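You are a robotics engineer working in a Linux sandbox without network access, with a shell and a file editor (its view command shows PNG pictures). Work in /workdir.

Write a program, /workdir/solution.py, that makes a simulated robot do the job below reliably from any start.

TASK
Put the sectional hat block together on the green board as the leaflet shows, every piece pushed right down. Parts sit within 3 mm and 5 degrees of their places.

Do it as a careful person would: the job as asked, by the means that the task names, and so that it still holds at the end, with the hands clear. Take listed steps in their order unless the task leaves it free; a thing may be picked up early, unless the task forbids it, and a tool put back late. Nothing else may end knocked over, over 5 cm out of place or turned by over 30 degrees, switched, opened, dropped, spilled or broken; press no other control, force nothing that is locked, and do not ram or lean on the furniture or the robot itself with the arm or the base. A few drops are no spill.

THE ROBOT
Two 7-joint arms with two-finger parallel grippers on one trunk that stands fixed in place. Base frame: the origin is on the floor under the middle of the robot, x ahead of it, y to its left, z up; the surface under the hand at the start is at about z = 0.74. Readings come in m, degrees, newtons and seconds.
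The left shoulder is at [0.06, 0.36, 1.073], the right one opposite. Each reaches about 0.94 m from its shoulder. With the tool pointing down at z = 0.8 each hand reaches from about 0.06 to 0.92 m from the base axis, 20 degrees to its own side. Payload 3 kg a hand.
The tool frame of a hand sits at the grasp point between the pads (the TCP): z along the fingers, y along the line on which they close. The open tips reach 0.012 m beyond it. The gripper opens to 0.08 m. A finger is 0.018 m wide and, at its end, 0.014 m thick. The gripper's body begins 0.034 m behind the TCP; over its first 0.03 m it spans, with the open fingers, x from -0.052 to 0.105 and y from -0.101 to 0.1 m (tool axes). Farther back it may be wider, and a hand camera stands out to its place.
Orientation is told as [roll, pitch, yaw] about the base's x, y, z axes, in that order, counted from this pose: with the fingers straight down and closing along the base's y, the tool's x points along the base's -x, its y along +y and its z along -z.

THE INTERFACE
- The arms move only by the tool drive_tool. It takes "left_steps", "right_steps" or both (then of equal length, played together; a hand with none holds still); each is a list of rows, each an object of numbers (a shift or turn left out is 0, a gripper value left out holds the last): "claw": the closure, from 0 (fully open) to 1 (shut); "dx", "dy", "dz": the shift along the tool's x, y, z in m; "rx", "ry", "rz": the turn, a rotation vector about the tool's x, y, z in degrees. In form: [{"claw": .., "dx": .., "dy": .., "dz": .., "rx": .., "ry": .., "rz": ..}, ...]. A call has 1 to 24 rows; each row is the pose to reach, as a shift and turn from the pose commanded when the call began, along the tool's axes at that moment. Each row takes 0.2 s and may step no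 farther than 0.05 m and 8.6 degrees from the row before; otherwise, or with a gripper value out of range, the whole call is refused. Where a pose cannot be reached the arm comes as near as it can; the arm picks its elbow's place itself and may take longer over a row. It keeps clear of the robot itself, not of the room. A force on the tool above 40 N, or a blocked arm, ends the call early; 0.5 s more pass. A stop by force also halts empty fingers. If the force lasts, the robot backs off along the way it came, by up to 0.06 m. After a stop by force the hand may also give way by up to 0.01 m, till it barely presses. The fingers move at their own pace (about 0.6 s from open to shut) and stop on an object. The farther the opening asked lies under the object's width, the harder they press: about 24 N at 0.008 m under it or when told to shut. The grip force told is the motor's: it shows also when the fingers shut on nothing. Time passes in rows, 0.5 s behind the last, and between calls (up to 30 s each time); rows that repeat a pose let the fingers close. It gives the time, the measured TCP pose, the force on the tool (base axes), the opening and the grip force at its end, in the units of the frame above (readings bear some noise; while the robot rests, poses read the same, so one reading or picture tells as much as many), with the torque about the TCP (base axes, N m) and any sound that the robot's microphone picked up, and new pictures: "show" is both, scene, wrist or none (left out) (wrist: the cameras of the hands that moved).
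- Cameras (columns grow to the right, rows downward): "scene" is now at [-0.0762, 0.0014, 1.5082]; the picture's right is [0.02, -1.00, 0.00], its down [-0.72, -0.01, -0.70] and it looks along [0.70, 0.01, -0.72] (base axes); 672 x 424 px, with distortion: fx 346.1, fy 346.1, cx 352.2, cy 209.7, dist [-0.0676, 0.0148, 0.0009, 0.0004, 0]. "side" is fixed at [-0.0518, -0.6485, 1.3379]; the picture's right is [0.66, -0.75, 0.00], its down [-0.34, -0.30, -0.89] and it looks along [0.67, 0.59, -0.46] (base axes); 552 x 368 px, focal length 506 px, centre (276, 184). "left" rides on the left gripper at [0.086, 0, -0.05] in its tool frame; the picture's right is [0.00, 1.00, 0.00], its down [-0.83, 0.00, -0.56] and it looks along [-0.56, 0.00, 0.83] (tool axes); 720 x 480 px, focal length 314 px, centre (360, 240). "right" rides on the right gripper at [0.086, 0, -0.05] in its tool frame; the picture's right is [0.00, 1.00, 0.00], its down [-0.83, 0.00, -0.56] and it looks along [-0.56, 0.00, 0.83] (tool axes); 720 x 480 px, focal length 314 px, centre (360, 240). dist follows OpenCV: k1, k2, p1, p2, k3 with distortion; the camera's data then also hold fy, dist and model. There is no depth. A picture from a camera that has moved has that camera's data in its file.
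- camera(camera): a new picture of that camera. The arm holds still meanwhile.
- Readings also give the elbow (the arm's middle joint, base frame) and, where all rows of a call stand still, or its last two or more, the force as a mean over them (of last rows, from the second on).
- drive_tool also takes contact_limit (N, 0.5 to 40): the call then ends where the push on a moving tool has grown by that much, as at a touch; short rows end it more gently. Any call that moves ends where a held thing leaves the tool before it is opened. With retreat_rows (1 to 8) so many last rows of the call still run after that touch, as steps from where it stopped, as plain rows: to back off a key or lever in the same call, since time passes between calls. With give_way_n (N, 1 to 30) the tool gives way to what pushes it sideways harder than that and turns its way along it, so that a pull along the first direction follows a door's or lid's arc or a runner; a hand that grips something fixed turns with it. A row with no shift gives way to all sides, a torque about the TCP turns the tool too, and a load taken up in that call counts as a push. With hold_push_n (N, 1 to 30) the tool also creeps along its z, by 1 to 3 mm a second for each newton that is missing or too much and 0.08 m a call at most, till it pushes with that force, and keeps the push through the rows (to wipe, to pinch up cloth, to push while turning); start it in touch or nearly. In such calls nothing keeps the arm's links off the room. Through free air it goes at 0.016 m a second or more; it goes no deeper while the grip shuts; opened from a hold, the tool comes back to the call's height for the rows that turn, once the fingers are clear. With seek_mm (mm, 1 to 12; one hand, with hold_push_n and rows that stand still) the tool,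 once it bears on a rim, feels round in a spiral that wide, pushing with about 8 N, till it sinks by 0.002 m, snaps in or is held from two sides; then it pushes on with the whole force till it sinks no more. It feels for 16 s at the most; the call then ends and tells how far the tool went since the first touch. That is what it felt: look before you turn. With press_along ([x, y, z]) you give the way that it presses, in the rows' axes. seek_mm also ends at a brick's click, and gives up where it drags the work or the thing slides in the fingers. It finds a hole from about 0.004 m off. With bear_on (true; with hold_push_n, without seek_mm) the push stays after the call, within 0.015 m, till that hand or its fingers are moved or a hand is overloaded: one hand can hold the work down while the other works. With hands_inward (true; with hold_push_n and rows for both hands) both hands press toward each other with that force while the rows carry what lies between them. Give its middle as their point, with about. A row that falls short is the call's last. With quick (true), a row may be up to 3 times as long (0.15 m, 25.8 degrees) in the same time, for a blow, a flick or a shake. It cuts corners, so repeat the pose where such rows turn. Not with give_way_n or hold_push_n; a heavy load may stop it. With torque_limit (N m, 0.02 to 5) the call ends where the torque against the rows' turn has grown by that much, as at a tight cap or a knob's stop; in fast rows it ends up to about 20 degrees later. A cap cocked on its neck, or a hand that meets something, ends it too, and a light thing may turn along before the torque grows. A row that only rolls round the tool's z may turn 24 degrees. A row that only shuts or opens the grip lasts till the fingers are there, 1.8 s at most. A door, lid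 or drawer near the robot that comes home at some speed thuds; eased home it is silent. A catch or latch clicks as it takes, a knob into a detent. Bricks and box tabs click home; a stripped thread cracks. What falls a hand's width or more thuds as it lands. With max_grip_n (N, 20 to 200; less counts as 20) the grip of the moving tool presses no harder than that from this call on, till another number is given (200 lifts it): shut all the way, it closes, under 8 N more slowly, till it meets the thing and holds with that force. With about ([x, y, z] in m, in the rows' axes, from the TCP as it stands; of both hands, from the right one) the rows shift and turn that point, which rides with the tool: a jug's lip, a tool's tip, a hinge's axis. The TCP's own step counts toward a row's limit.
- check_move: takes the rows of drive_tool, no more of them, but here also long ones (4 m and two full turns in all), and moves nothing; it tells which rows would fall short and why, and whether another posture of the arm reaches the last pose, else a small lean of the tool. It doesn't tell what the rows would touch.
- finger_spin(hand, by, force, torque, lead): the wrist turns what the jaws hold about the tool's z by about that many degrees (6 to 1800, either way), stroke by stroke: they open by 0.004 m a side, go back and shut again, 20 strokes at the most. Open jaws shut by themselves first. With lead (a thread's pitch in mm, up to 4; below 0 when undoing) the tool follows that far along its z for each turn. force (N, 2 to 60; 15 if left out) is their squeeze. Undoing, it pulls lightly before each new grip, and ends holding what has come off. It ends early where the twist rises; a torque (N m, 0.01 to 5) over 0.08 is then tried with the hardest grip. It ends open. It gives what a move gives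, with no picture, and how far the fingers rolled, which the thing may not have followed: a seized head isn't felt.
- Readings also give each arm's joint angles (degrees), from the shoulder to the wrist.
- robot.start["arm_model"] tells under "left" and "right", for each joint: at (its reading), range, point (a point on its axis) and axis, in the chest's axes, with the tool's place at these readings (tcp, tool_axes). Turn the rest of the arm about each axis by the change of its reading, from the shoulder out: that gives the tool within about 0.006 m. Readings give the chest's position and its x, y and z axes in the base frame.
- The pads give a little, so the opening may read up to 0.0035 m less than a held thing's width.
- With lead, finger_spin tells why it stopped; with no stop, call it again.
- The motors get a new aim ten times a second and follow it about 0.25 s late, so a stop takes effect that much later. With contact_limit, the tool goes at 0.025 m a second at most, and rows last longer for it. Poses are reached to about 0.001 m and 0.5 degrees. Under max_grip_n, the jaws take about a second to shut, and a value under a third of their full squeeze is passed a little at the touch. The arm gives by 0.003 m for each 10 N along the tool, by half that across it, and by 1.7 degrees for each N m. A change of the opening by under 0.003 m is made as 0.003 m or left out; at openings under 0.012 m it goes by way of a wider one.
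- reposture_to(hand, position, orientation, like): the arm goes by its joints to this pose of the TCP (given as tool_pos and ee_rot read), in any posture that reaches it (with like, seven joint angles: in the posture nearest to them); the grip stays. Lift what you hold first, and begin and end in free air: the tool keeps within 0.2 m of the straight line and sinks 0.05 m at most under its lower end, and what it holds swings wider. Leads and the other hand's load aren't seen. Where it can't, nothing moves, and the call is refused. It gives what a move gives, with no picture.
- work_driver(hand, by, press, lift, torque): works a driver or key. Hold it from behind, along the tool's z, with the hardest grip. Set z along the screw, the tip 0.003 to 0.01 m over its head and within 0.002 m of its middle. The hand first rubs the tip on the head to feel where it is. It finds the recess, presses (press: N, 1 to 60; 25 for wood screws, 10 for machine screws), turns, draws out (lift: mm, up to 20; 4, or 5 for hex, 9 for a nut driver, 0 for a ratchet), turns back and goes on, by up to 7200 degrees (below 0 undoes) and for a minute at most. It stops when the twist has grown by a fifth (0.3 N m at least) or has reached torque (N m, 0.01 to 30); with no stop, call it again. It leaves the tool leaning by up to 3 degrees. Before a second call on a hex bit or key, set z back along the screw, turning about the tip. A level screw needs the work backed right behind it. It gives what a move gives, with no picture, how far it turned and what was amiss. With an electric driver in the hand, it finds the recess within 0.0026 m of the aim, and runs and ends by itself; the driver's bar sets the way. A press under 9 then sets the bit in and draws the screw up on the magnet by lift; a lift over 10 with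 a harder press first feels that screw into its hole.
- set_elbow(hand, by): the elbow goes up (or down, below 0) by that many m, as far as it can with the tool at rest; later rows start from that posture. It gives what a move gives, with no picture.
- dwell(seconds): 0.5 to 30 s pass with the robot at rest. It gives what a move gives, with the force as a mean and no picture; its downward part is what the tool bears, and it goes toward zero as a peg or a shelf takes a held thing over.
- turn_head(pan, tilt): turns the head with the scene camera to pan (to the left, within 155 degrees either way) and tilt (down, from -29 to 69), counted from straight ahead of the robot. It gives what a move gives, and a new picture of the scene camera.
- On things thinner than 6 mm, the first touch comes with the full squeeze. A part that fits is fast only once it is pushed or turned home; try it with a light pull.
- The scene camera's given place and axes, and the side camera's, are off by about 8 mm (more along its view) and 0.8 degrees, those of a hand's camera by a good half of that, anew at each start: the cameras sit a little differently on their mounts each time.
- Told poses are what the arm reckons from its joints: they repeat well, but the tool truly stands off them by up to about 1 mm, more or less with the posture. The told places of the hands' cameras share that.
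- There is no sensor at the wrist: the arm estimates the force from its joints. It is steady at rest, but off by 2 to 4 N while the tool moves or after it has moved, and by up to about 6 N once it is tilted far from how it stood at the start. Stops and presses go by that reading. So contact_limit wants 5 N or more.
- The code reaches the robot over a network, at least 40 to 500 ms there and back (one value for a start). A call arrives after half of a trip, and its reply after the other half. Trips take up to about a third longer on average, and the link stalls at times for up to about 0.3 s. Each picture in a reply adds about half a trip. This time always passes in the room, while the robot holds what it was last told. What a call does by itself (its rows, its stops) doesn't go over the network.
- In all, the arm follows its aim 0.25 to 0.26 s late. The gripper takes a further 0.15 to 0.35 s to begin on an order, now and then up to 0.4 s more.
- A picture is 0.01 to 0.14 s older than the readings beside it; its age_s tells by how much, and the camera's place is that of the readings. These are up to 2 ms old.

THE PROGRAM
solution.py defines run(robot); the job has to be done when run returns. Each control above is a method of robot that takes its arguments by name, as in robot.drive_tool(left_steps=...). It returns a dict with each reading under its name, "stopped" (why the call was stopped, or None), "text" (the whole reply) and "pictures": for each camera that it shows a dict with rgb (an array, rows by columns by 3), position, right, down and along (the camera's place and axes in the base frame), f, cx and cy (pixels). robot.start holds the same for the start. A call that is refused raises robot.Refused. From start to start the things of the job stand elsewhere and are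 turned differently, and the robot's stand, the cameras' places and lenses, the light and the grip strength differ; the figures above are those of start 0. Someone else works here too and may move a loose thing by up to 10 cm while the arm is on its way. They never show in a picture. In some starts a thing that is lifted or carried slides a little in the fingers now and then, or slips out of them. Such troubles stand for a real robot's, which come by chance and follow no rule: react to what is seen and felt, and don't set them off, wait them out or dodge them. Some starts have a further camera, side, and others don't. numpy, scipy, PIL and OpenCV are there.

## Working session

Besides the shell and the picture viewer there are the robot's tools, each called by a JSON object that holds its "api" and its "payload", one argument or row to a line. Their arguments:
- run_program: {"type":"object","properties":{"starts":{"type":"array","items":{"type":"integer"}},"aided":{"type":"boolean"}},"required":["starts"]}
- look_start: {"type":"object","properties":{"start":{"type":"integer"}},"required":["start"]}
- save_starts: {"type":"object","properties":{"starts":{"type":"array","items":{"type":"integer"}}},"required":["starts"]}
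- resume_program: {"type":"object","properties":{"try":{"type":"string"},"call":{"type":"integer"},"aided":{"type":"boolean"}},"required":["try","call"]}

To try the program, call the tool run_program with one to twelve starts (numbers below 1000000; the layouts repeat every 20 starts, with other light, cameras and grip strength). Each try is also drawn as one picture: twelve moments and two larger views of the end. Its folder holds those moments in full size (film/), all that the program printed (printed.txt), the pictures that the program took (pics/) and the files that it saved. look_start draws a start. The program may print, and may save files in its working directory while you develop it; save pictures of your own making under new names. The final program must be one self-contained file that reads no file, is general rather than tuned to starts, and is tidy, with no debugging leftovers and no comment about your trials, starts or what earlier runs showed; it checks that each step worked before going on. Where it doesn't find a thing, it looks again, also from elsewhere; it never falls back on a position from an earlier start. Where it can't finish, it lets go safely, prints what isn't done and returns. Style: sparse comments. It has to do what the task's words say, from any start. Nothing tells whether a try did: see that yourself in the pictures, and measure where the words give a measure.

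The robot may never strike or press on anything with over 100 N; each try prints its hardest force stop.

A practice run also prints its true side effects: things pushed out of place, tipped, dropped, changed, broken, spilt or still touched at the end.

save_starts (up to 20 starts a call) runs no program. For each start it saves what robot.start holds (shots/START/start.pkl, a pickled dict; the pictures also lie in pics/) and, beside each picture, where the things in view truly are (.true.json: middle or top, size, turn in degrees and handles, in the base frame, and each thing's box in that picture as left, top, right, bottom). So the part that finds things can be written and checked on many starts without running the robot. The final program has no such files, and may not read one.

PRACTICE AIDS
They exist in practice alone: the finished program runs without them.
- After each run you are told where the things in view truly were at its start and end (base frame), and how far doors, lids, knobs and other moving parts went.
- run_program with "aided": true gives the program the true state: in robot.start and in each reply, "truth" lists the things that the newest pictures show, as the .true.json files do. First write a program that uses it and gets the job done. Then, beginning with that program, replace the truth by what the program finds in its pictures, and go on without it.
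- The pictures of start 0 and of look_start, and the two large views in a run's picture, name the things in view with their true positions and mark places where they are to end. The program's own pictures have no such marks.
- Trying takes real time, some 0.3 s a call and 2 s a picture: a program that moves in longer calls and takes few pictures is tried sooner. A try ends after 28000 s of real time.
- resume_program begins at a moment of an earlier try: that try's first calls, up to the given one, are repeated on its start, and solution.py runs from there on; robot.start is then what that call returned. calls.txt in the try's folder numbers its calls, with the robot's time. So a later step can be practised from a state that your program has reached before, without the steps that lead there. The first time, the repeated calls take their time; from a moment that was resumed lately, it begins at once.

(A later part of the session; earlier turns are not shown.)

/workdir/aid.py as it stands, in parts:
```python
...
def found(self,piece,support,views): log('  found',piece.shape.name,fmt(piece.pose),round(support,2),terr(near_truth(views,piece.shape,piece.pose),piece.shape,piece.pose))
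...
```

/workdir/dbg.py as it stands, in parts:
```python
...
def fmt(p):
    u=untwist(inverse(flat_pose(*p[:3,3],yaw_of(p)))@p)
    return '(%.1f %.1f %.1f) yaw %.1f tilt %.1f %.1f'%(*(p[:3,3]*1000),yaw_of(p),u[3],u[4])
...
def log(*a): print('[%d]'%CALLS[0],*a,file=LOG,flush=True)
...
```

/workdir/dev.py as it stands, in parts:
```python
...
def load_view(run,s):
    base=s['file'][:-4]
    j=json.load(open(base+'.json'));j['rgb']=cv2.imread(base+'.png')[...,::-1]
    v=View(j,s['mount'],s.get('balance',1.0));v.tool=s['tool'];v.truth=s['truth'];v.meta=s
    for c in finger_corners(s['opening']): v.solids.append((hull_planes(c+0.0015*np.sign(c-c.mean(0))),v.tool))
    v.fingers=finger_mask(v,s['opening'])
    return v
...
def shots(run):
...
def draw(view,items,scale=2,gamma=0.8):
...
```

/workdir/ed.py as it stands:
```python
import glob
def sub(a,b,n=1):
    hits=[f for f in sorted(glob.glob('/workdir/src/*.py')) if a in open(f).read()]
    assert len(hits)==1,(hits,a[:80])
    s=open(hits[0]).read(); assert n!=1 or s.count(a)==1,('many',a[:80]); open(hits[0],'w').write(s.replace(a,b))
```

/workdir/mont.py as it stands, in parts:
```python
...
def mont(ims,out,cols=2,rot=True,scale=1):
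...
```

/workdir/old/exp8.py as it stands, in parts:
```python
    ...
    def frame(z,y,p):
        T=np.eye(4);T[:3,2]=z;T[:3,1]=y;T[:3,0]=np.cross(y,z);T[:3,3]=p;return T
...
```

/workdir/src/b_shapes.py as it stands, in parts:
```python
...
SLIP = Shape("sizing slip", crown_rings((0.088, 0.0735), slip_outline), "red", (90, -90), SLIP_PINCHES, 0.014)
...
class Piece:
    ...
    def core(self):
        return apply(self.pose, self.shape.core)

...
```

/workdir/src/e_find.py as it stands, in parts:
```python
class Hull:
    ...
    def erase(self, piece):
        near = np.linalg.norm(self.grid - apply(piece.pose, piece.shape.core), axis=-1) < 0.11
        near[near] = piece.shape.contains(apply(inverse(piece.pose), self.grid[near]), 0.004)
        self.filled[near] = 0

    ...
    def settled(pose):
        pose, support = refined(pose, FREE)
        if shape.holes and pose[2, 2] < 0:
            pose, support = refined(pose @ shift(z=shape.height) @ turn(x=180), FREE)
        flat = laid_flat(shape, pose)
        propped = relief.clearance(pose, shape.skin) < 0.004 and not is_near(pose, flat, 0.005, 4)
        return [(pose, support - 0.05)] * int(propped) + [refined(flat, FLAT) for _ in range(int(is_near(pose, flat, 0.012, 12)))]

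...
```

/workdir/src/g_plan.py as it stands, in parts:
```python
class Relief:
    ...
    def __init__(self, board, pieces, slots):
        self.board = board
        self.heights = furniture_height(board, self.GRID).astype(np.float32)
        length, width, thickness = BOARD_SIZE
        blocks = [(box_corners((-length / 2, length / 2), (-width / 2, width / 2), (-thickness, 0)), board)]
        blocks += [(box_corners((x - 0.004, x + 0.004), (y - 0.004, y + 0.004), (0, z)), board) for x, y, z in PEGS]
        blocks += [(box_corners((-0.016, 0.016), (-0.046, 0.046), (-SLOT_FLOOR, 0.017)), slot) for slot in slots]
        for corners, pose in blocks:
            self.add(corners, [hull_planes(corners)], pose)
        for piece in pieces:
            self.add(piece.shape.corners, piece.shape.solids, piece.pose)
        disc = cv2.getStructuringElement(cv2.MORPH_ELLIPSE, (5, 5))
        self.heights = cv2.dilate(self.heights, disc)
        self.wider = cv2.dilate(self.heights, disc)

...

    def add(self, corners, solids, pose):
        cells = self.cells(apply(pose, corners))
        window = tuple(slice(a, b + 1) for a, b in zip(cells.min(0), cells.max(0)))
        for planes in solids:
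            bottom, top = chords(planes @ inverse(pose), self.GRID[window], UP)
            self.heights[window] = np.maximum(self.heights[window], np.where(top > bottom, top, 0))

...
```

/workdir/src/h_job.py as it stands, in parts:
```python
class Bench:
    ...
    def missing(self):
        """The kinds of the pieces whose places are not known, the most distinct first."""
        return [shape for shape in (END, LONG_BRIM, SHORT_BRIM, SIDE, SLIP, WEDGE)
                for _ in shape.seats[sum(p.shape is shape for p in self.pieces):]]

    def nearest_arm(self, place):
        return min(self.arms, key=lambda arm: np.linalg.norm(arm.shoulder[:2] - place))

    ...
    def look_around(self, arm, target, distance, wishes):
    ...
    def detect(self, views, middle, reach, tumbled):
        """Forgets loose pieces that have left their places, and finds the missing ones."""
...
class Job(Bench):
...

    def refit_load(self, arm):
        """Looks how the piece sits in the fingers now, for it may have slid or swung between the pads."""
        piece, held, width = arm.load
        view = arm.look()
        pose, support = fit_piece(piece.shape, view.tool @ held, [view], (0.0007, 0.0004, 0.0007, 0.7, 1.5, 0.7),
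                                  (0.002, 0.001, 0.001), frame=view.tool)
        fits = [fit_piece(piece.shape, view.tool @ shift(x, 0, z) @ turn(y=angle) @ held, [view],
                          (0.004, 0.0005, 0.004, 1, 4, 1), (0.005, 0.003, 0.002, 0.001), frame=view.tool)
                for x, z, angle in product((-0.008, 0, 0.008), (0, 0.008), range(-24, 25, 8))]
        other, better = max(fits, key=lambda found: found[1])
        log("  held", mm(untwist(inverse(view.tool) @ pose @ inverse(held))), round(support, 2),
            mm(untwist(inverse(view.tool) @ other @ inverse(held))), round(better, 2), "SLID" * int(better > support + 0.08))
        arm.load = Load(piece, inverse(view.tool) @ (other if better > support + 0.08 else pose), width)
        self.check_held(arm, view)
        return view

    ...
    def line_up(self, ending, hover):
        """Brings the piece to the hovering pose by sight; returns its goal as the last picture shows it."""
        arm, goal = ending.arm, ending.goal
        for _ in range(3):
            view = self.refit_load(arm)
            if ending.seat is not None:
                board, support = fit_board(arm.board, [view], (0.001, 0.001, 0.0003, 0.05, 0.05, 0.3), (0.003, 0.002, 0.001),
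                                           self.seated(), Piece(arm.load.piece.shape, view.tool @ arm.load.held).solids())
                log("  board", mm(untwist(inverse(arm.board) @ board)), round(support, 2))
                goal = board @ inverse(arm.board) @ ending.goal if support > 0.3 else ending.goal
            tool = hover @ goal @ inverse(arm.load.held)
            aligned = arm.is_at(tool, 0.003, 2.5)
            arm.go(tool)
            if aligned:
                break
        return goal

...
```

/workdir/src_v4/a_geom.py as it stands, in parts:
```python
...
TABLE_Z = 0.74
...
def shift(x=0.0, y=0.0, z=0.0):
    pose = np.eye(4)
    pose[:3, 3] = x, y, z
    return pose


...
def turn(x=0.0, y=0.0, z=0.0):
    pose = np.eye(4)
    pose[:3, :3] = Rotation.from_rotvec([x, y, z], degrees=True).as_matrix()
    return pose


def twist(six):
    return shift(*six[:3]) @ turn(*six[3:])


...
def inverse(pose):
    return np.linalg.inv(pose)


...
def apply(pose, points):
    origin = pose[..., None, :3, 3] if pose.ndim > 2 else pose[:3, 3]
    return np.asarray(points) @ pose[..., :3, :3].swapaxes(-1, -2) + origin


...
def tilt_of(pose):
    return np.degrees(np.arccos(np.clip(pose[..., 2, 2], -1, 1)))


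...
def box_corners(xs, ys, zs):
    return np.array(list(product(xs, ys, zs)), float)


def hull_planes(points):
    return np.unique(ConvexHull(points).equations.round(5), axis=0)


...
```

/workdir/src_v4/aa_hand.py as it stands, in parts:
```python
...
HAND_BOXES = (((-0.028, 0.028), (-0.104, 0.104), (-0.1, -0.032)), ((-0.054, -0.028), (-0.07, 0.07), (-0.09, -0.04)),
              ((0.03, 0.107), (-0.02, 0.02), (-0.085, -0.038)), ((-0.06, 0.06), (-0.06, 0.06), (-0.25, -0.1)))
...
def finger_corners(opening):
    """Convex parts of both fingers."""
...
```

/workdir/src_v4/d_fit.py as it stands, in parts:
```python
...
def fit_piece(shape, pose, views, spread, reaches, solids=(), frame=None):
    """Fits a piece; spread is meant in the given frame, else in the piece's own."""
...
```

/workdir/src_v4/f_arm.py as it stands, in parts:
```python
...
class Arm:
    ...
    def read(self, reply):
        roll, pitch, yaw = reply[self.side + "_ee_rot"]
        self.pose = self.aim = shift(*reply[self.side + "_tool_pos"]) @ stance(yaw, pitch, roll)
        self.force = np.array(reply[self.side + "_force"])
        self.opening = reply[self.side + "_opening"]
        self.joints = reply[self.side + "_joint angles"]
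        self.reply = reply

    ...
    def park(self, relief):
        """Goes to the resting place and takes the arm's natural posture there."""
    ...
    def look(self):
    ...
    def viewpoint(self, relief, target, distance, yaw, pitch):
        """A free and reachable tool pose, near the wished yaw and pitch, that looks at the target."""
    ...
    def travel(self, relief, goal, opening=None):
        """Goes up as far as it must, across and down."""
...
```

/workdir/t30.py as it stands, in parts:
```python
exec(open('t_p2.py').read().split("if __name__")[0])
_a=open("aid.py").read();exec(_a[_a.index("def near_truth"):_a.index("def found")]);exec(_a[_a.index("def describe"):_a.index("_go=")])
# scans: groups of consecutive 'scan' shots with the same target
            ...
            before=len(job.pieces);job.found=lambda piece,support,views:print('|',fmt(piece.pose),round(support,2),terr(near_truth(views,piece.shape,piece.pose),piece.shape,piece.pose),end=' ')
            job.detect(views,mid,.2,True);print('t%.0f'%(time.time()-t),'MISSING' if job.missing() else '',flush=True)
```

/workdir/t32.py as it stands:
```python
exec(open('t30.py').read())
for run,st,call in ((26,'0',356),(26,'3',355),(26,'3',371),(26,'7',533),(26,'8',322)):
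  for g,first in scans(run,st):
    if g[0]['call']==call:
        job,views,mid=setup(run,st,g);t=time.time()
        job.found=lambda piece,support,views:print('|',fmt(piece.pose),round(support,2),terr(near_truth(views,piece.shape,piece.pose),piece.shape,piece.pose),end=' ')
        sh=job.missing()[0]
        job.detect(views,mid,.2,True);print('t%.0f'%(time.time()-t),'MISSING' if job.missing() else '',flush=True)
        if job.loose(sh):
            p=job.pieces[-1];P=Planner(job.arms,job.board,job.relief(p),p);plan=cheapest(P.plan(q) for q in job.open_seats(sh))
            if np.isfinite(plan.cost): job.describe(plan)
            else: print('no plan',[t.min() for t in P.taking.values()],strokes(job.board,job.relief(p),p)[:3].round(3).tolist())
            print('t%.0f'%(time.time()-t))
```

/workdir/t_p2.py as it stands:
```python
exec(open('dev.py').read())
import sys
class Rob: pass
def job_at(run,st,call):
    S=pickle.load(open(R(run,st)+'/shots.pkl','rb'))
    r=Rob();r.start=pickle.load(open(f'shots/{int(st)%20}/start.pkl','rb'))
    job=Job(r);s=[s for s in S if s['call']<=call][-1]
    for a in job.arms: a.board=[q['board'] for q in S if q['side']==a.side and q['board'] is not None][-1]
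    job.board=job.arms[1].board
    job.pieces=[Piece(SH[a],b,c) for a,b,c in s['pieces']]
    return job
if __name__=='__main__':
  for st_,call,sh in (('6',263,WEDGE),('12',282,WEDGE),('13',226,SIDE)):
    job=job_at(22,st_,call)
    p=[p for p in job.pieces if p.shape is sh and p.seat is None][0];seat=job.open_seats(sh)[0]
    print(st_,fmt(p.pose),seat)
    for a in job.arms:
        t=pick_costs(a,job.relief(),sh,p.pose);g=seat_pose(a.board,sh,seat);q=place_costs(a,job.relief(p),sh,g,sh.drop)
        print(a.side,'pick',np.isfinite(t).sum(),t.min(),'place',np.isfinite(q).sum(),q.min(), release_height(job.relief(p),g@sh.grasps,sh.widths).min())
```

```bash
cd /workdir && cat dbg.py | tail -12; echo ======; head -5 aid.py; sed -i 's/;exec(_a\[_a.index("def describe"):_a.index("_go=")\])//' t30.py; python t32.py
```

```text
Arm.look=look
JOB=[]
def describe(self,plan):
    G=plan.piece.shape.grasps[plan.grasp];e=plan.ending
    log('==',plan.piece.shape.name,'seat',e.seat,plan.arm.side,'cost %.1f'%plan.cost,'G',(G[:3,3]*1e3).round().astype(int).tolist(),'ax',np.abs(G[:3,1]).argmax(),'tool',plan.arm.angles(plan.piece.pose@G).round().astype(int).tolist(),'skew',plan.skew,'AIR '+fmt(plan.air) if plan.air is not None else '','from',fmt(plan.piece.pose))
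Job.describe=describe
_go=Arm.go
def go(arm,goal,*a,**k):
    try: _go(arm,goal,*a,**k)
    except Trouble:
        log('   go failed: at',(arm.pose[:3,3]*1e3).round().tolist(),arm.angles(arm.pose).round().tolist(),'goal',(goal[:3,3]*1e3).round().tolist(),arm.angles(goal).round().tolist(),'strain',arm.strain(arm.pose).round(1),arm.strain(goal).round(1),arm.reply[arm.side+'_joint angles']);raise
Arm.go=go
======
def near_truth(views,shape,pose,d=.03):
    T=[t for v in views for t in (v.truth or []) if t['name']==shape.name]
    T=[t for t in T if np.linalg.norm(np.array(t['centre'])-apply(pose,[0,0,shape.height/2]))<d]
    return min(T,key=lambda t:np.linalg.norm(np.array(t['centre'])-apply(pose,[0,0,shape.height/2]))) if T else None
def terr(t,shape,pose):
| (643.7 20.0 779.6) yaw -180.0 tilt -0.1 -49.6 0.53 d [0.3, -1.0, 0.9] yaw 0.0 tilt 51/49.6 t19 
no plan [np.float64(inf), np.float64(inf)] [[-0.1, 0.0, 0.0], [-0.03, 0.0, 0.0], [-0.06, 0.0, 0.0]]
t20
| (650.2 27.1 770.8) yaw 179.3 tilt 0.1 -28.4 0.6 d [1.1, -0.1, -0.2] yaw -0.7 tilt 28/28.4 t17 
no plan [np.float64(inf), np.float64(inf)] [[-0.097, -0.026, 0.0], [-0.1, 0.0, 0.0], [-0.087, -0.05, 0.0]]
t18
| (649.6 25.8 777.5) yaw 179.9 tilt -10.9 24.6 0.52 d [1.1, -0.1, 0.9] yaw -2.1 tilt 27/26.9 t18 
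== crown side piece seat 180 right cost 1.1 G [2, 0, 52] ax 0 tool [90, -5, -25] skew 0  from (649.6 25.8 777.5) yaw 179.9 tilt -10.9 24.6
t18
| (574.5 -5.1 764.5) yaw -171.6 tilt 2.7 108.4 0.45 d [-0.8, -0.4, -0.4] yaw -171.6 tilt 74/108.4 t21 
no plan [np.float64(inf), np.float64(inf)] [[-0.052, 0.03, 0.0], [-0.058, 0.016, 0.0], [-0.06, 0.0, 0.0]]
t21
  forget crown side piece (680.4 -205.8 740.0) yaw -11.1 tilt 0.0 0.0
| (735.2 -171.8 763.2) yaw -88.1 tilt 90.0 0.0 0.54 d [-1.3, -1.0, -1.9] yaw -178.1 tilt 93/90.0 t59 MISSING
== crown side piece seat 180 right cost 33.9 G [1, 8, 37] ax 0 tool [2, 0, 0] skew 3 AIR (430.1 -31.6 833.2) yaw -165.0 tilt 42.0 -0.0 from (735.2 -171.8 763.2) yaw -88.1 tilt 90.0 0.0
t63
```

```bash
cd /workdir && cat > e3.py <<'E'
from ed import sub
sub('''        for count in (5, 3, 2) if relief else ():
            fits.sort(key=lambda found: -found[1])
            fits += [found for pose, _ in fits[:count] for found in settled(pose)]
''','''        for count, turns in ((5, FLIPS[:1]), (2, FLIPS), (4, FLIPS[:1])) if relief else ():
            fits.sort(key=lambda found: -found[1])
            fits += [found for pose, _ in fits[:count] for flip in turns for found in settled(shape.turned(pose, flip))]
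''')
sub('''    def contains(self, points, margin):
        return np.any([(points @ planes''','''    def turned(self, pose, rotation):
        """The pose after a turn about the piece's core."""
        return pose @ shift(*self.core) @ rotation @ shift(*-self.core)

    def contains(self, points, margin):
        return np.any([(points @ planes''')
sub('''                twins = [pose @ shift(*shape.core) @ turn(*angles) @ shift(*-shape.core)
''','''                twins = [shape.turned(pose, turn(*angles))
''')
sub('''        core = shift(*shape.core)
        for size in np.geomspace(1.5, 0.25, 10):''','''        for size in np.geomspace(1.5, 0.25, 10):''')
sub('''[core @ twist(step) @ inverse(core) for step in steps]''','''[shape.turned(np.eye(4), twist(step)) for step in steps]''')
sub('''    leaning = np.array([seat @ shift(*shape.core + [x, 0, 0]) @ turn(y=angle) @ shift(*-shape.core)
''','''    leaning = np.array([shape.turned(seat @ shift(x), turn(y=angle))
''')
sub('''def overlap(shape, pose, solids):''','''FLIPS = (np.eye(4), turn(x=180), turn(y=180), turn(z=180))


def overlap(shape, pose, solids):''')
sub('''        self.detect(views, self.board[:2, 3] + [-0.05, 0.36 * arm.sign], 0.3, False)

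    def scan(self, place):
        """Searches the surroundings of a place."""
        wishes = [(45, 10), (-30, 25), (-100, 25), (-165, 20), (-60, -20)]
        self.detect(self.look_around(self.nearest_arm(place), np.r_[place, TABLE_Z + 0.03], 0.28, wishes), place, 0.2, True)
''','''        self.detect(views, self.board[:2, 3] + [-0.05, 0.36 * arm.sign], 0.3, False, 0.45)

    def scan(self, place):
        """Searches the surroundings of a place, and takes a closer look at what is unclear."""
        wishes = [(45, 10), (-30, 25), (-100, 25), (-165, 20), (-60, -20)]
        views = self.look_around(self.nearest_arm(place), np.r_[place, TABLE_Z + 0.03], 0.28, wishes)
        for hint in self.detect(views, place, 0.2, True, 0.65):
            if self.missing():
                wishes = [(70, 5), (10, 10), (-50, 10), (-110, 10), (-170, 5), (0, -25)]
                self.detect(self.look_around(self.nearest_arm(hint[:2]), hint, 0.21, wishes), hint[:2], 0.13, True, 0.42)
''')
sub('''    def detect(self, views, middle, reach, tumbled):
        """Forgets loose pieces that have left their places, and finds the missing ones."""
        if len(views) < 3:
            return
''','''    def detect(self, views, middle, reach, tumbled, enough):
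        """Forgets loose pieces that have left their places and finds the missing ones; returns the places
        of finds that have too little support."""
        if len(views) < 3:
            return []
        hints = []
''')
sub('''            if support > 0.45:
                self.pieces.append(Piece(shape, pose))
                hull.erase(self.pieces[-1])
                self.found(self.pieces[-1], support, views)
''','''            if support > enough:
                self.pieces.append(Piece(shape, pose))
                hull.erase(self.pieces[-1])
                self.found(self.pieces[-1], support, views)
            elif support > 0.33:
                hints.append(apply(pose, shape.core))
                log("  hint", shape.name, fmt(pose), round(support, 2))
''')
sub('''        self.slots = slots if len(slots) >= len(self.slots) else self.slots
''','''        self.slots = slots if len(slots) >= len(self.slots) else self.slots
        return hints
''')
E
python e3.py && sed -i 's/job.detect(views,mid,.2,True)/job.detect(views,mid,.2,True,.42)/' t30.py t32.py && sed -i "s/for run,st,call in (.*):/for run,st,call in ((26,'7',533),(26,'18',332),(26,'8',322)):/" t32.py && python t32.py
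```

```text
| (503.9 -13.6 741.8) yaw 5.2 tilt -1.9 72.9 0.53 d [-0.5, -0.4, -0.3] yaw 5.2 tilt 74/73.0 t36 
no plan [np.float64(inf), np.float64(inf)] [[-0.058, 0.016, 0.0], [-0.052, 0.03, 0.0], [-0.06, 0.0, 0.0]]
t36
t44 MISSING
== crown end piece seat 0 left cost 0.2 G [0, 0, 52] ax 0 tool [-180, 0, 0] skew 0  from (641.9 -38.4 758.0) yaw -90.2 tilt 0.0 0.0
t44
  forget crown side piece (680.4 -205.8 740.0) yaw -11.1 tilt 0.0 0.0
| (735.2 -171.8 763.2) yaw -88.1 tilt 90.0 0.0 0.54 d [-1.3, -1.0, -1.9] yaw -178.1 tilt 93/90.0 t85 MISSING
== crown side piece seat 180 right cost 33.9 G [1, 8, 37] ax 0 tool [2, 0, 0] skew 3 AIR (430.1 -31.6 833.2) yaw -165.0 tilt 42.0 -0.0 from (735.2 -171.8 763.2) yaw -88.1 tilt 90.0 0.0
t88
```

```bash
cd /workdir && cat > t33.py <<'E'
exec(open('t30.py').read())
import os
# collect held-slip pictures with truth
def collect():
    out=[]
    for d in sorted(glob.glob('runs/02[0-9]_start*')+glob.glob('runs/01[89]_start*')):
        if not os.path.exists(d+'/shots.pkl'): continue
        try: S=shots(d)
        except Exception as e: continue
        for s in S:
            if s['load'] and s['load'][0]=='sizing slip' and s['truth']:
                p=s['tool']@s['load'][1]
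                T=[t for t in s['truth'] if t['name']=='sizing slip' and np.linalg.norm(np.array(t['centre'])-apply(p,[0,0,.0375]))<.02]
                if T and tilt_of(p)<10: out.append((d,s,T[0]))
    return out
C=collect();pickle.dump(C,open('tmp/slips.pkl','wb'));print(len(C),Counter(s['tag'] for _,s,_ in C))
for d,s,t in C[:3]: print(d,s['call'],t)
ims=[]
for d,s,t in [C[k] for k in (-1,-8,-20,-30)]:
    v=load_view(0,s);im=draw(v,[],2);ims.append(im[0:960,480:960]);ims.append(draw(v,[(SLIP,v.tool@s['load'][1])],2)[0:960,480:960])
mont(ims,'tmp/m.png',4,True,1)
E
python t33.py
```

```text
45 Counter({'refit_load': 45})
runs/022_start10 348 {'name': 'sizing slip', 'centre': [0.642, -0.157, 0.881], 'size': [0.006, 0.143, 0.075], 'yaw': -90.0, 'tilt': 0, 'foot_top_z': [0.844, 0.919]}
runs/022_start10 378 {'name': 'sizing slip', 'centre': [0.641, -0.104, 0.88], 'size': [0.006, 0.143, 0.075], 'yaw': 90.0, 'tilt': 0, 'foot_top_z': [0.843, 0.918]}
runs/022_start11 380 {'name': 'sizing slip', 'centre': [0.691, -0.003, 0.879], 'size': [0.006, 0.143, 0.075], 'yaw': 90.0, 'tilt': 0, 'foot_top_z': [0.841, 0.916]}
```

View /workdir/tmp/m.png

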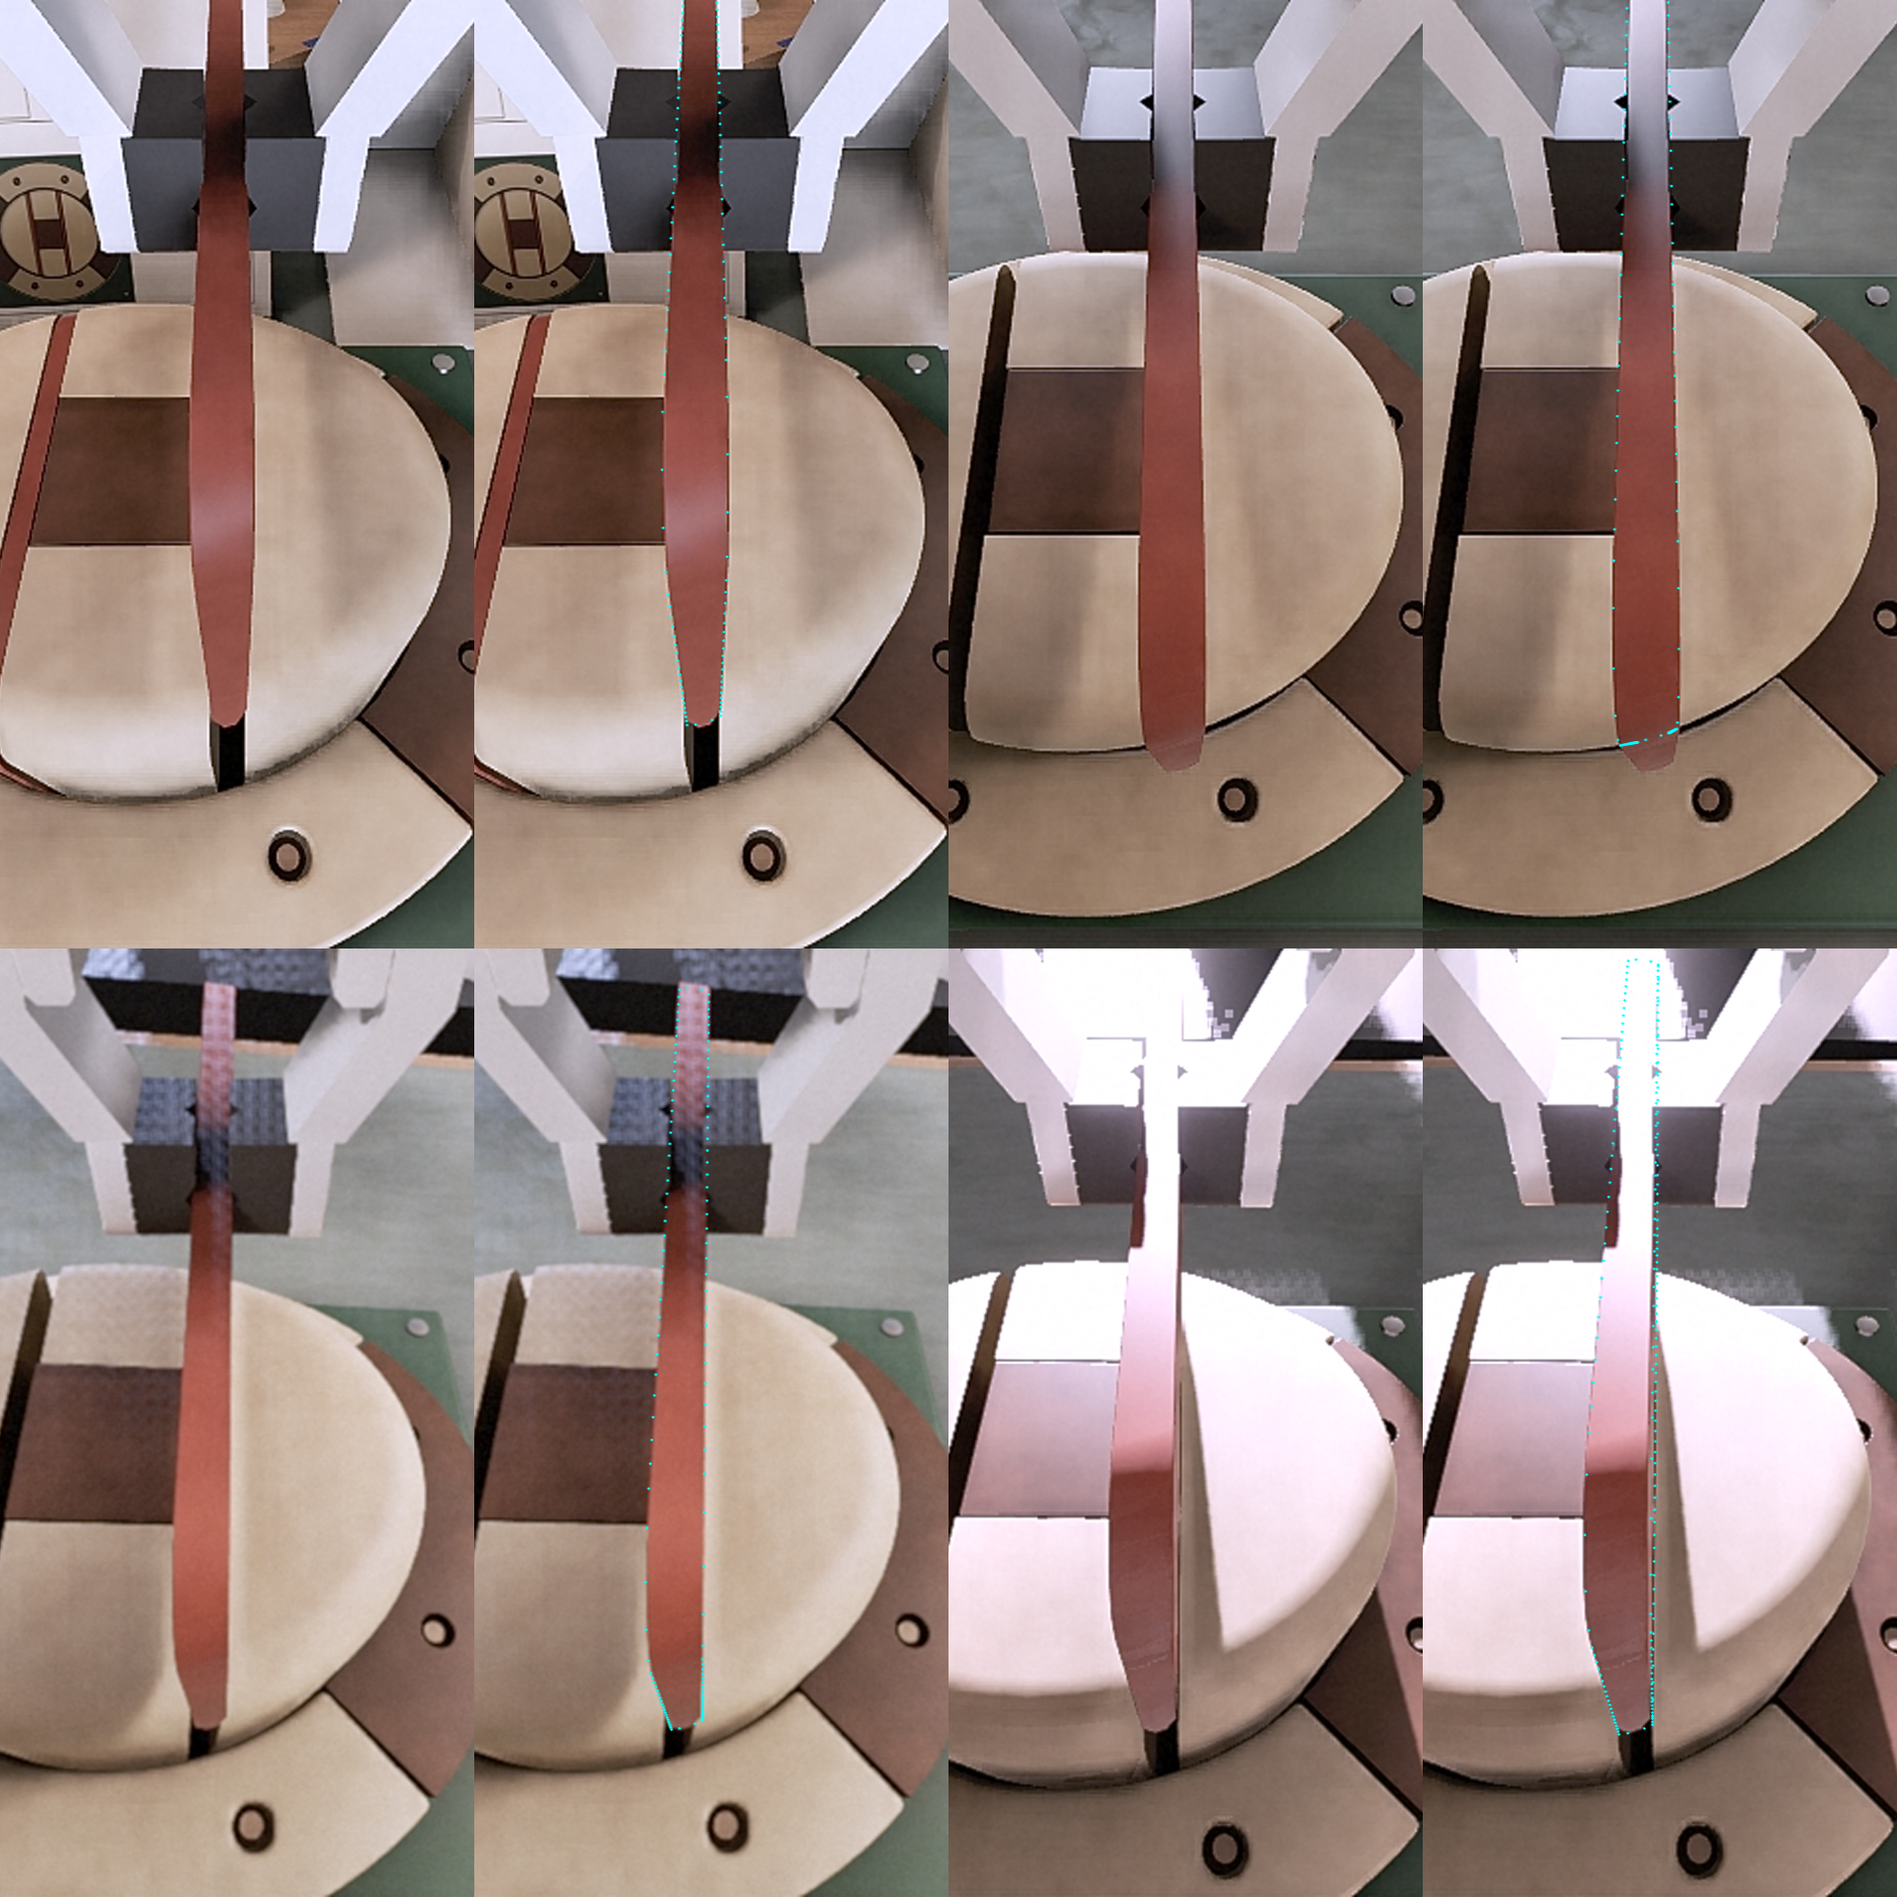

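```bash
cd /workdir && cat > e4.py <<'E'
from ed import sub
sub('''    def refit_load(self, arm):
        """Looks how the piece sits in the fingers now, for it may have slid or swung between the pads."""
        piece, held, width = arm.load
        view = arm.look()
        pose, support = fit_piece(piece.shape, view.tool @ held, [view], (0.0007, 0.0004, 0.0007, 0.7, 1.5, 0.7),
                                  (0.002, 0.001, 0.001), frame=view.tool)
        fits = [fit_piece(piece.shape, view.tool @ shift(x, 0, z) @ turn(y=angle) @ held, [view],
''','''    def side_views(self, arm):
        """A picture of what one hand holds, taken by the other hand and told in the first one's frame."""
        other, (piece, held, _) = self.arms[arm is self.arms[0]], arm.load
        relief = self.relief(piece)
        parts = [box_corners(*box) for box in HAND_BOXES] + finger_corners(arm.opening)
        for corners in parts:
            relief.add(corners, arm.pose, 0.02)
        pose = other.viewpoint(relief, apply(arm.pose @ held, piece.shape.core), 0.34, -90 * other.sign, -25)
        if pose is None:
            return []
        other.travel(relief, pose, 0.08)
        view = other.look()
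        other.park(relief)
        view.pose = arm.board @ inverse(other.board) @ view.pose
        view.solids += [(hull_planes(corners), arm.pose) for corners in parts]
        return [view]

    def refit_load(self, arm, side_views=()):
        """Looks how the piece sits in the fingers now, for it may have slid or swung between the pads."""
        piece, held, width = arm.load
        view = arm.look()
        views = [view, *side_views]
        pose, support = fit_piece(piece.shape, view.tool @ held, views, (0.0007, 0.0004, 0.0007, 0.7, 1.5, 0.7),
                                  (0.002, 0.001, 0.001), frame=view.tool)
        fits = [fit_piece(piece.shape, view.tool @ shift(x, 0, z) @ turn(y=angle) @ held, views,
''')
sub('''            view = self.refit_load(arm)
            if ending.seat is not None:''','''            edge_on = ending.seat is not None and arm.load.piece.shape is SLIP
            view = self.refit_load(arm, self.side_views(arm) if edge_on else ())
            if ending.seat is not None:''')
sub('''        for corners, pose in blocks:
            self.add(corners, [hull_planes(corners)], pose)
        for piece in pieces:
            self.add(piece.shape.corners, piece.shape.solids, piece.pose)
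''','''        for corners, pose in blocks:
            self.fill(self.heights, corners, [hull_planes(corners)], pose)
        for piece in pieces:
            self.fill(self.heights, piece.shape.corners, piece.shape.solids, piece.pose)
''')
sub('''    def add(self, corners, solids, pose):
''','''    def add(self, corners, pose, margin):
        corners = corners + margin * np.sign(corners - corners.mean(0))
        for heights in (self.heights, self.wider):
            self.fill(heights, corners, [hull_planes(corners)], pose)

    def fill(self, heights, corners, solids, pose):
''')
sub('''            self.heights[window] = np.maximum(self.heights[window], np.where(top > bottom, top, 0))''',
'''            heights[window] = np.maximum(heights[window], np.where(top > bottom, top, 0))''')
E
python e4.py; grep -n "reposture\|Refused" src/*.py; sed -n '/^41[0-9] /p;/^40[5-9] /p' runs/026_start8/joints.txt; tail -5 runs/026_start8/printed.txt | cut -c1-400; grep -h -E "^\[[0-9]+\] (scene|left|right) " runs/02[2-6]_start*/log.txt | awk '{if($2=="scene")s=s" "$3; else {a=a" "$(NF-1); b=b" "$NF}} END{print s; print a; print b}'
```

```text
src/f_arm.py:124:            self.read(self.robot.reposture_to(hand=self.side, position=self.rest[:3, 3].tolist(), orientation=[0, 0, 0],
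405 drive l [363, -131, 821] [-5, -47, -24] [96, 42, -24, 134, 39, -32, 16] el [65, 90, 1257]
406 drive l [363, -131, 804] [-5, -48, -24] [98, 46, -26, 134, 36, -33, 21] el [59, 80, 1240]
407 drive l [362, -131, 803] [-5, -48, -24] [97, 46, -26, 134, 36, -33, 22] el [59, 79, 1240]
408 drive l [362, -130, 839] [-5, -48, -24] [101, 40, -29, 136, 38, -30, 18] el [51, 98, 1267]
409 drive l [362, -130, 848] [-5, -48, -24] [102, 39, -30, 137, 39, -29, 17] el [49, 102, 1273]
410 drive l [360, 174, 930] [-3, -24, -12] [109, -17, -56, 158, 110, -28, -78] el [140, 382, 1389]
411 set_e l [361, 175, 930] [-2, -24, -12] [98, -12, -46, 156, 118, -25, -86] el [120, 363, 1394]
412 drive l [360, 308, 967] [-1, -14, -7] [47, -16, -31, 148, 163, -33, -158] el [78, 402, 1396]
413 drive l [360, 312, 966] [-1, -14, -7] [47, -16, -31, 148, 163, -33, -158] el [77, 404, 1396]
414 drive l [360, 315, 966] [-1, -14, -6] [47, -16, -32, 148, 163, -33, -158] el [77, 405, 1396]
415 drive l [360, 317, 966] [-1, -14, -6] [46, -16, -32, 149, 163, -33, -158] el [76, 406, 1396]
           ~~~~~~~~~~~~^^
Refused: it found no way there; nothing moved
 0.47 0.71 0.72 0.75 0.59 0.73 0.69 0.53 0.77 0.75 0.72 0.75 0.59 0.73 0.53 0.77 0.74 0.59 0.73 0.53 0.77 0.64 0.74 0.78 0.74 0.67 0.62
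 0.55 0.6 0.44 0.48 0.62 0.45 0.6 0.57 0.48 0.47 0.68 0.42 0.46 0.49 0.58 0.47 0.59 0.65 0.51 0.64 0.62 0.44 0.6 0.59 0.49 0.48 0.68 0.42 0.58 0.46 0.59 0.64 0.65 0.57 0.49 0.47 0.68 0.42 0.58 0.46 0.59 0.65 0.7 0.45 0.67 0.57 0.56 0.51 0.67 0.63 0.51 0.46 0.64 0.61
 1.0 1.0 1.0 1.0 1.0 1.0 1.0 1.0 1.0 1.0 1.0 0.75 1.0 1.0 1.0 1.0 1.0 1.0 1.0 1.0 1.0 1.0 1.0 1.0 1.0 1.0 1.0 0.75 1.0 1.0 1.0 1.0 1.0 1.0 1.0 1.0 1.0 0.75 1.0 1.0 1.0 1.0 1.0 1.0 1.0 1.0 1.0 1.0 1.0 1.0 1.0 1.0 1.0 1.0
```

```bash
cd /workdir && cat > solution.py <<'E'
def run(robot):
    s=robot.start
    print(s['left_tool_pos'],s['left_joint angles'])
    print(s['arm_model']['left']['range'] if 'arm_model' in s else None)
    nat=[-20,-40,0,160,0,65,-20]
    opts=[((.36,.48,1.02),(0,0,0),nat),((.36,.48,1.12),(0,0,0),nat),((.36,.48,.92),(0,0,0),nat),((.36,.48,1.02),(0,-40,0),nat),((.5,.4,1.05),(0,0,0),nat),((.36,.48,1.02),(0,0,0),None),((.4,.35,1.0),(0,-50,0),nat),((.36,.48,1.02),(0,0,0),nat)]
    for p,o,like in opts:
        try:
            r=robot.reposture_to(hand='left',position=list(p),orientation=list(o),**({'like':like} if like else {}))
            print(p,o,like is not None,'OK',r['left_joint angles'],r['stopped'],r['time_s'])
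        except robot.Refused as e: print(p,o,like is not None,e)
E
grep -n "" runs/026_start8/calls.txt | sed -n '414,420p' | cut -c1-120
```

```text
414:414 789.6 s drive_tool
415:415 790.5 s drive_tool
```

{"api": "resume_program", "payload": {
  "try": "026_start8",
  "call": 415,
  "aided": true
}}

```text
start 8: the program ran to its end; ended at 814 s after 8 calls; force stops 0; side effects: none; picture: runs/027_start8/film.png
truly, at the start (base frame, m): long brim piece middle [0.577, 0.219, 0.752], turned 1.0 degrees; short brim piece middle [0.59, 0.3, 0.752], turned 90.0 degrees; crown end piece middle [0.557, -0.186, 0.777], turned 116.0 degrees; crown side piece middle [0.68, -0.204, 0.777], turned -101.0 degrees; sizing slip middle [0.486, -0.388, 0.782], turned -90.0 degrees; long brim piece middle [0.572, 0.394, 0.752], turned 2.0 degrees; short brim piece middle [0.49, 0.489, 0.752], turned 83.0 degrees; crown end piece middle [0.558, -0.289, 0.777], turned -89.0 degrees; crown side piece middle [0.63, -0.39, 0.777], turned -142.0 degrees; sizing slip middle [0.486, -0.424, 0.782], turned -90.0 degrees; crown wedge middle [0.68, -0.301, 0.777], turned -96.0 degrees; slip holder middle [0.486, -0.406, 0.751], turned -90.0 degrees; leaflet middle [0.848, 0.184, 0.873], turned -90.0 degrees; leaflet middle [0.826, -0.27, 0.873], turned 90.0 degrees
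truly, at the end (base frame, m): long brim piece middle [0.506, 0.02, 0.77], turned 90.0 degrees; short brim piece middle [0.592, 0.117, 0.77], turned 90.0 degrees; crown end piece middle [0.592, -0.039, 0.795], turned -90.0 degrees; crown side piece middle [0.681, -0.242, 0.777], turned -45.0 degrees; sizing slip middle [0.486, -0.388, 0.782], turned -90.0 degrees; long brim piece middle [0.677, 0.02, 0.77], turned -90.0 degrees; short brim piece middle [0.592, -0.077, 0.77], turned -91.0 degrees; crown end piece middle [0.591, 0.079, 0.795], turned 90.0 degrees; crown side piece middle [0.37, -0.137, 0.777], turned -25.0 degrees; sizing slip middle [0.486, -0.424, 0.782], turned -90.0 degrees; crown wedge middle [0.68, -0.301, 0.777], turned -96.0 degrees; slip holder middle [0.486, -0.406, 0.751], turned -90.0 degrees; yellow felt flower middle [0.505, 0.58, 0.746], turned -67.0 degrees; red felt flower middle [0.505, 0.665, 0.746], turned -90.0 degrees; blue felt flower middle [0.59, 0.58, 0.746], turned -21.0 degrees; pink felt flower middle [0.59, 0.665, 0.746], turned -44.0 degrees
[0.3601, 0.3173, 0.9665] [46.5, -16.4, -31.9, 148.6, 162.7, -32.7, -158.3]
[[-164.0, 164.0], [-99.0, 99.0], [-164.0, 164.0], [6.0, 174.0], [-164.0, 164.0], [-33.0, 179.0], [-209.0, 119.0]]
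(0.36, 0.48, 1.02) (0, 0, 0) True it found no way there; nothing moved
(0.36, 0.48, 1.12) (0, 0, 0) True OK [-22.7, -43.1, 0.6, 150.0, 0.5, 73.3, -22.5] None 795.2
(0.36, 0.48, 0.92) (0, 0, 0) True OK [0.9, -25.8, -27.4, 168.5, -19.7, 36.3, -8.2] None 796.8
(0.36, 0.48, 1.02) (0, -40, 0) True OK [-38.7, -26.7, -13.9, 163.2, -121.8, -29.4, 78.7] None 800.4
(0.5, 0.4, 1.05) (0, 0, 0) True OK [-27.1, -17.9, 21.1, 139.9, 7.4, 57.1, -10.9] None 805.0
(0.36, 0.48, 1.02) (0, 0, 0) False OK [-37.5, -39.4, 16.2, 161.7, 12.2, 57.1, -31.8] None 806.7
(0.4, 0.35, 1.0) (0, -50, 0) True OK [-21.1, -47.1, 49.1, 174.0, 124.9, 12.1, -89.4] None 810.1
(0.36, 0.48, 1.02) (0, 0, 0) True OK [-28.5, -38.2, 6.8, 161.8, 5.3, 56.4, -26.0] None 813.8
```

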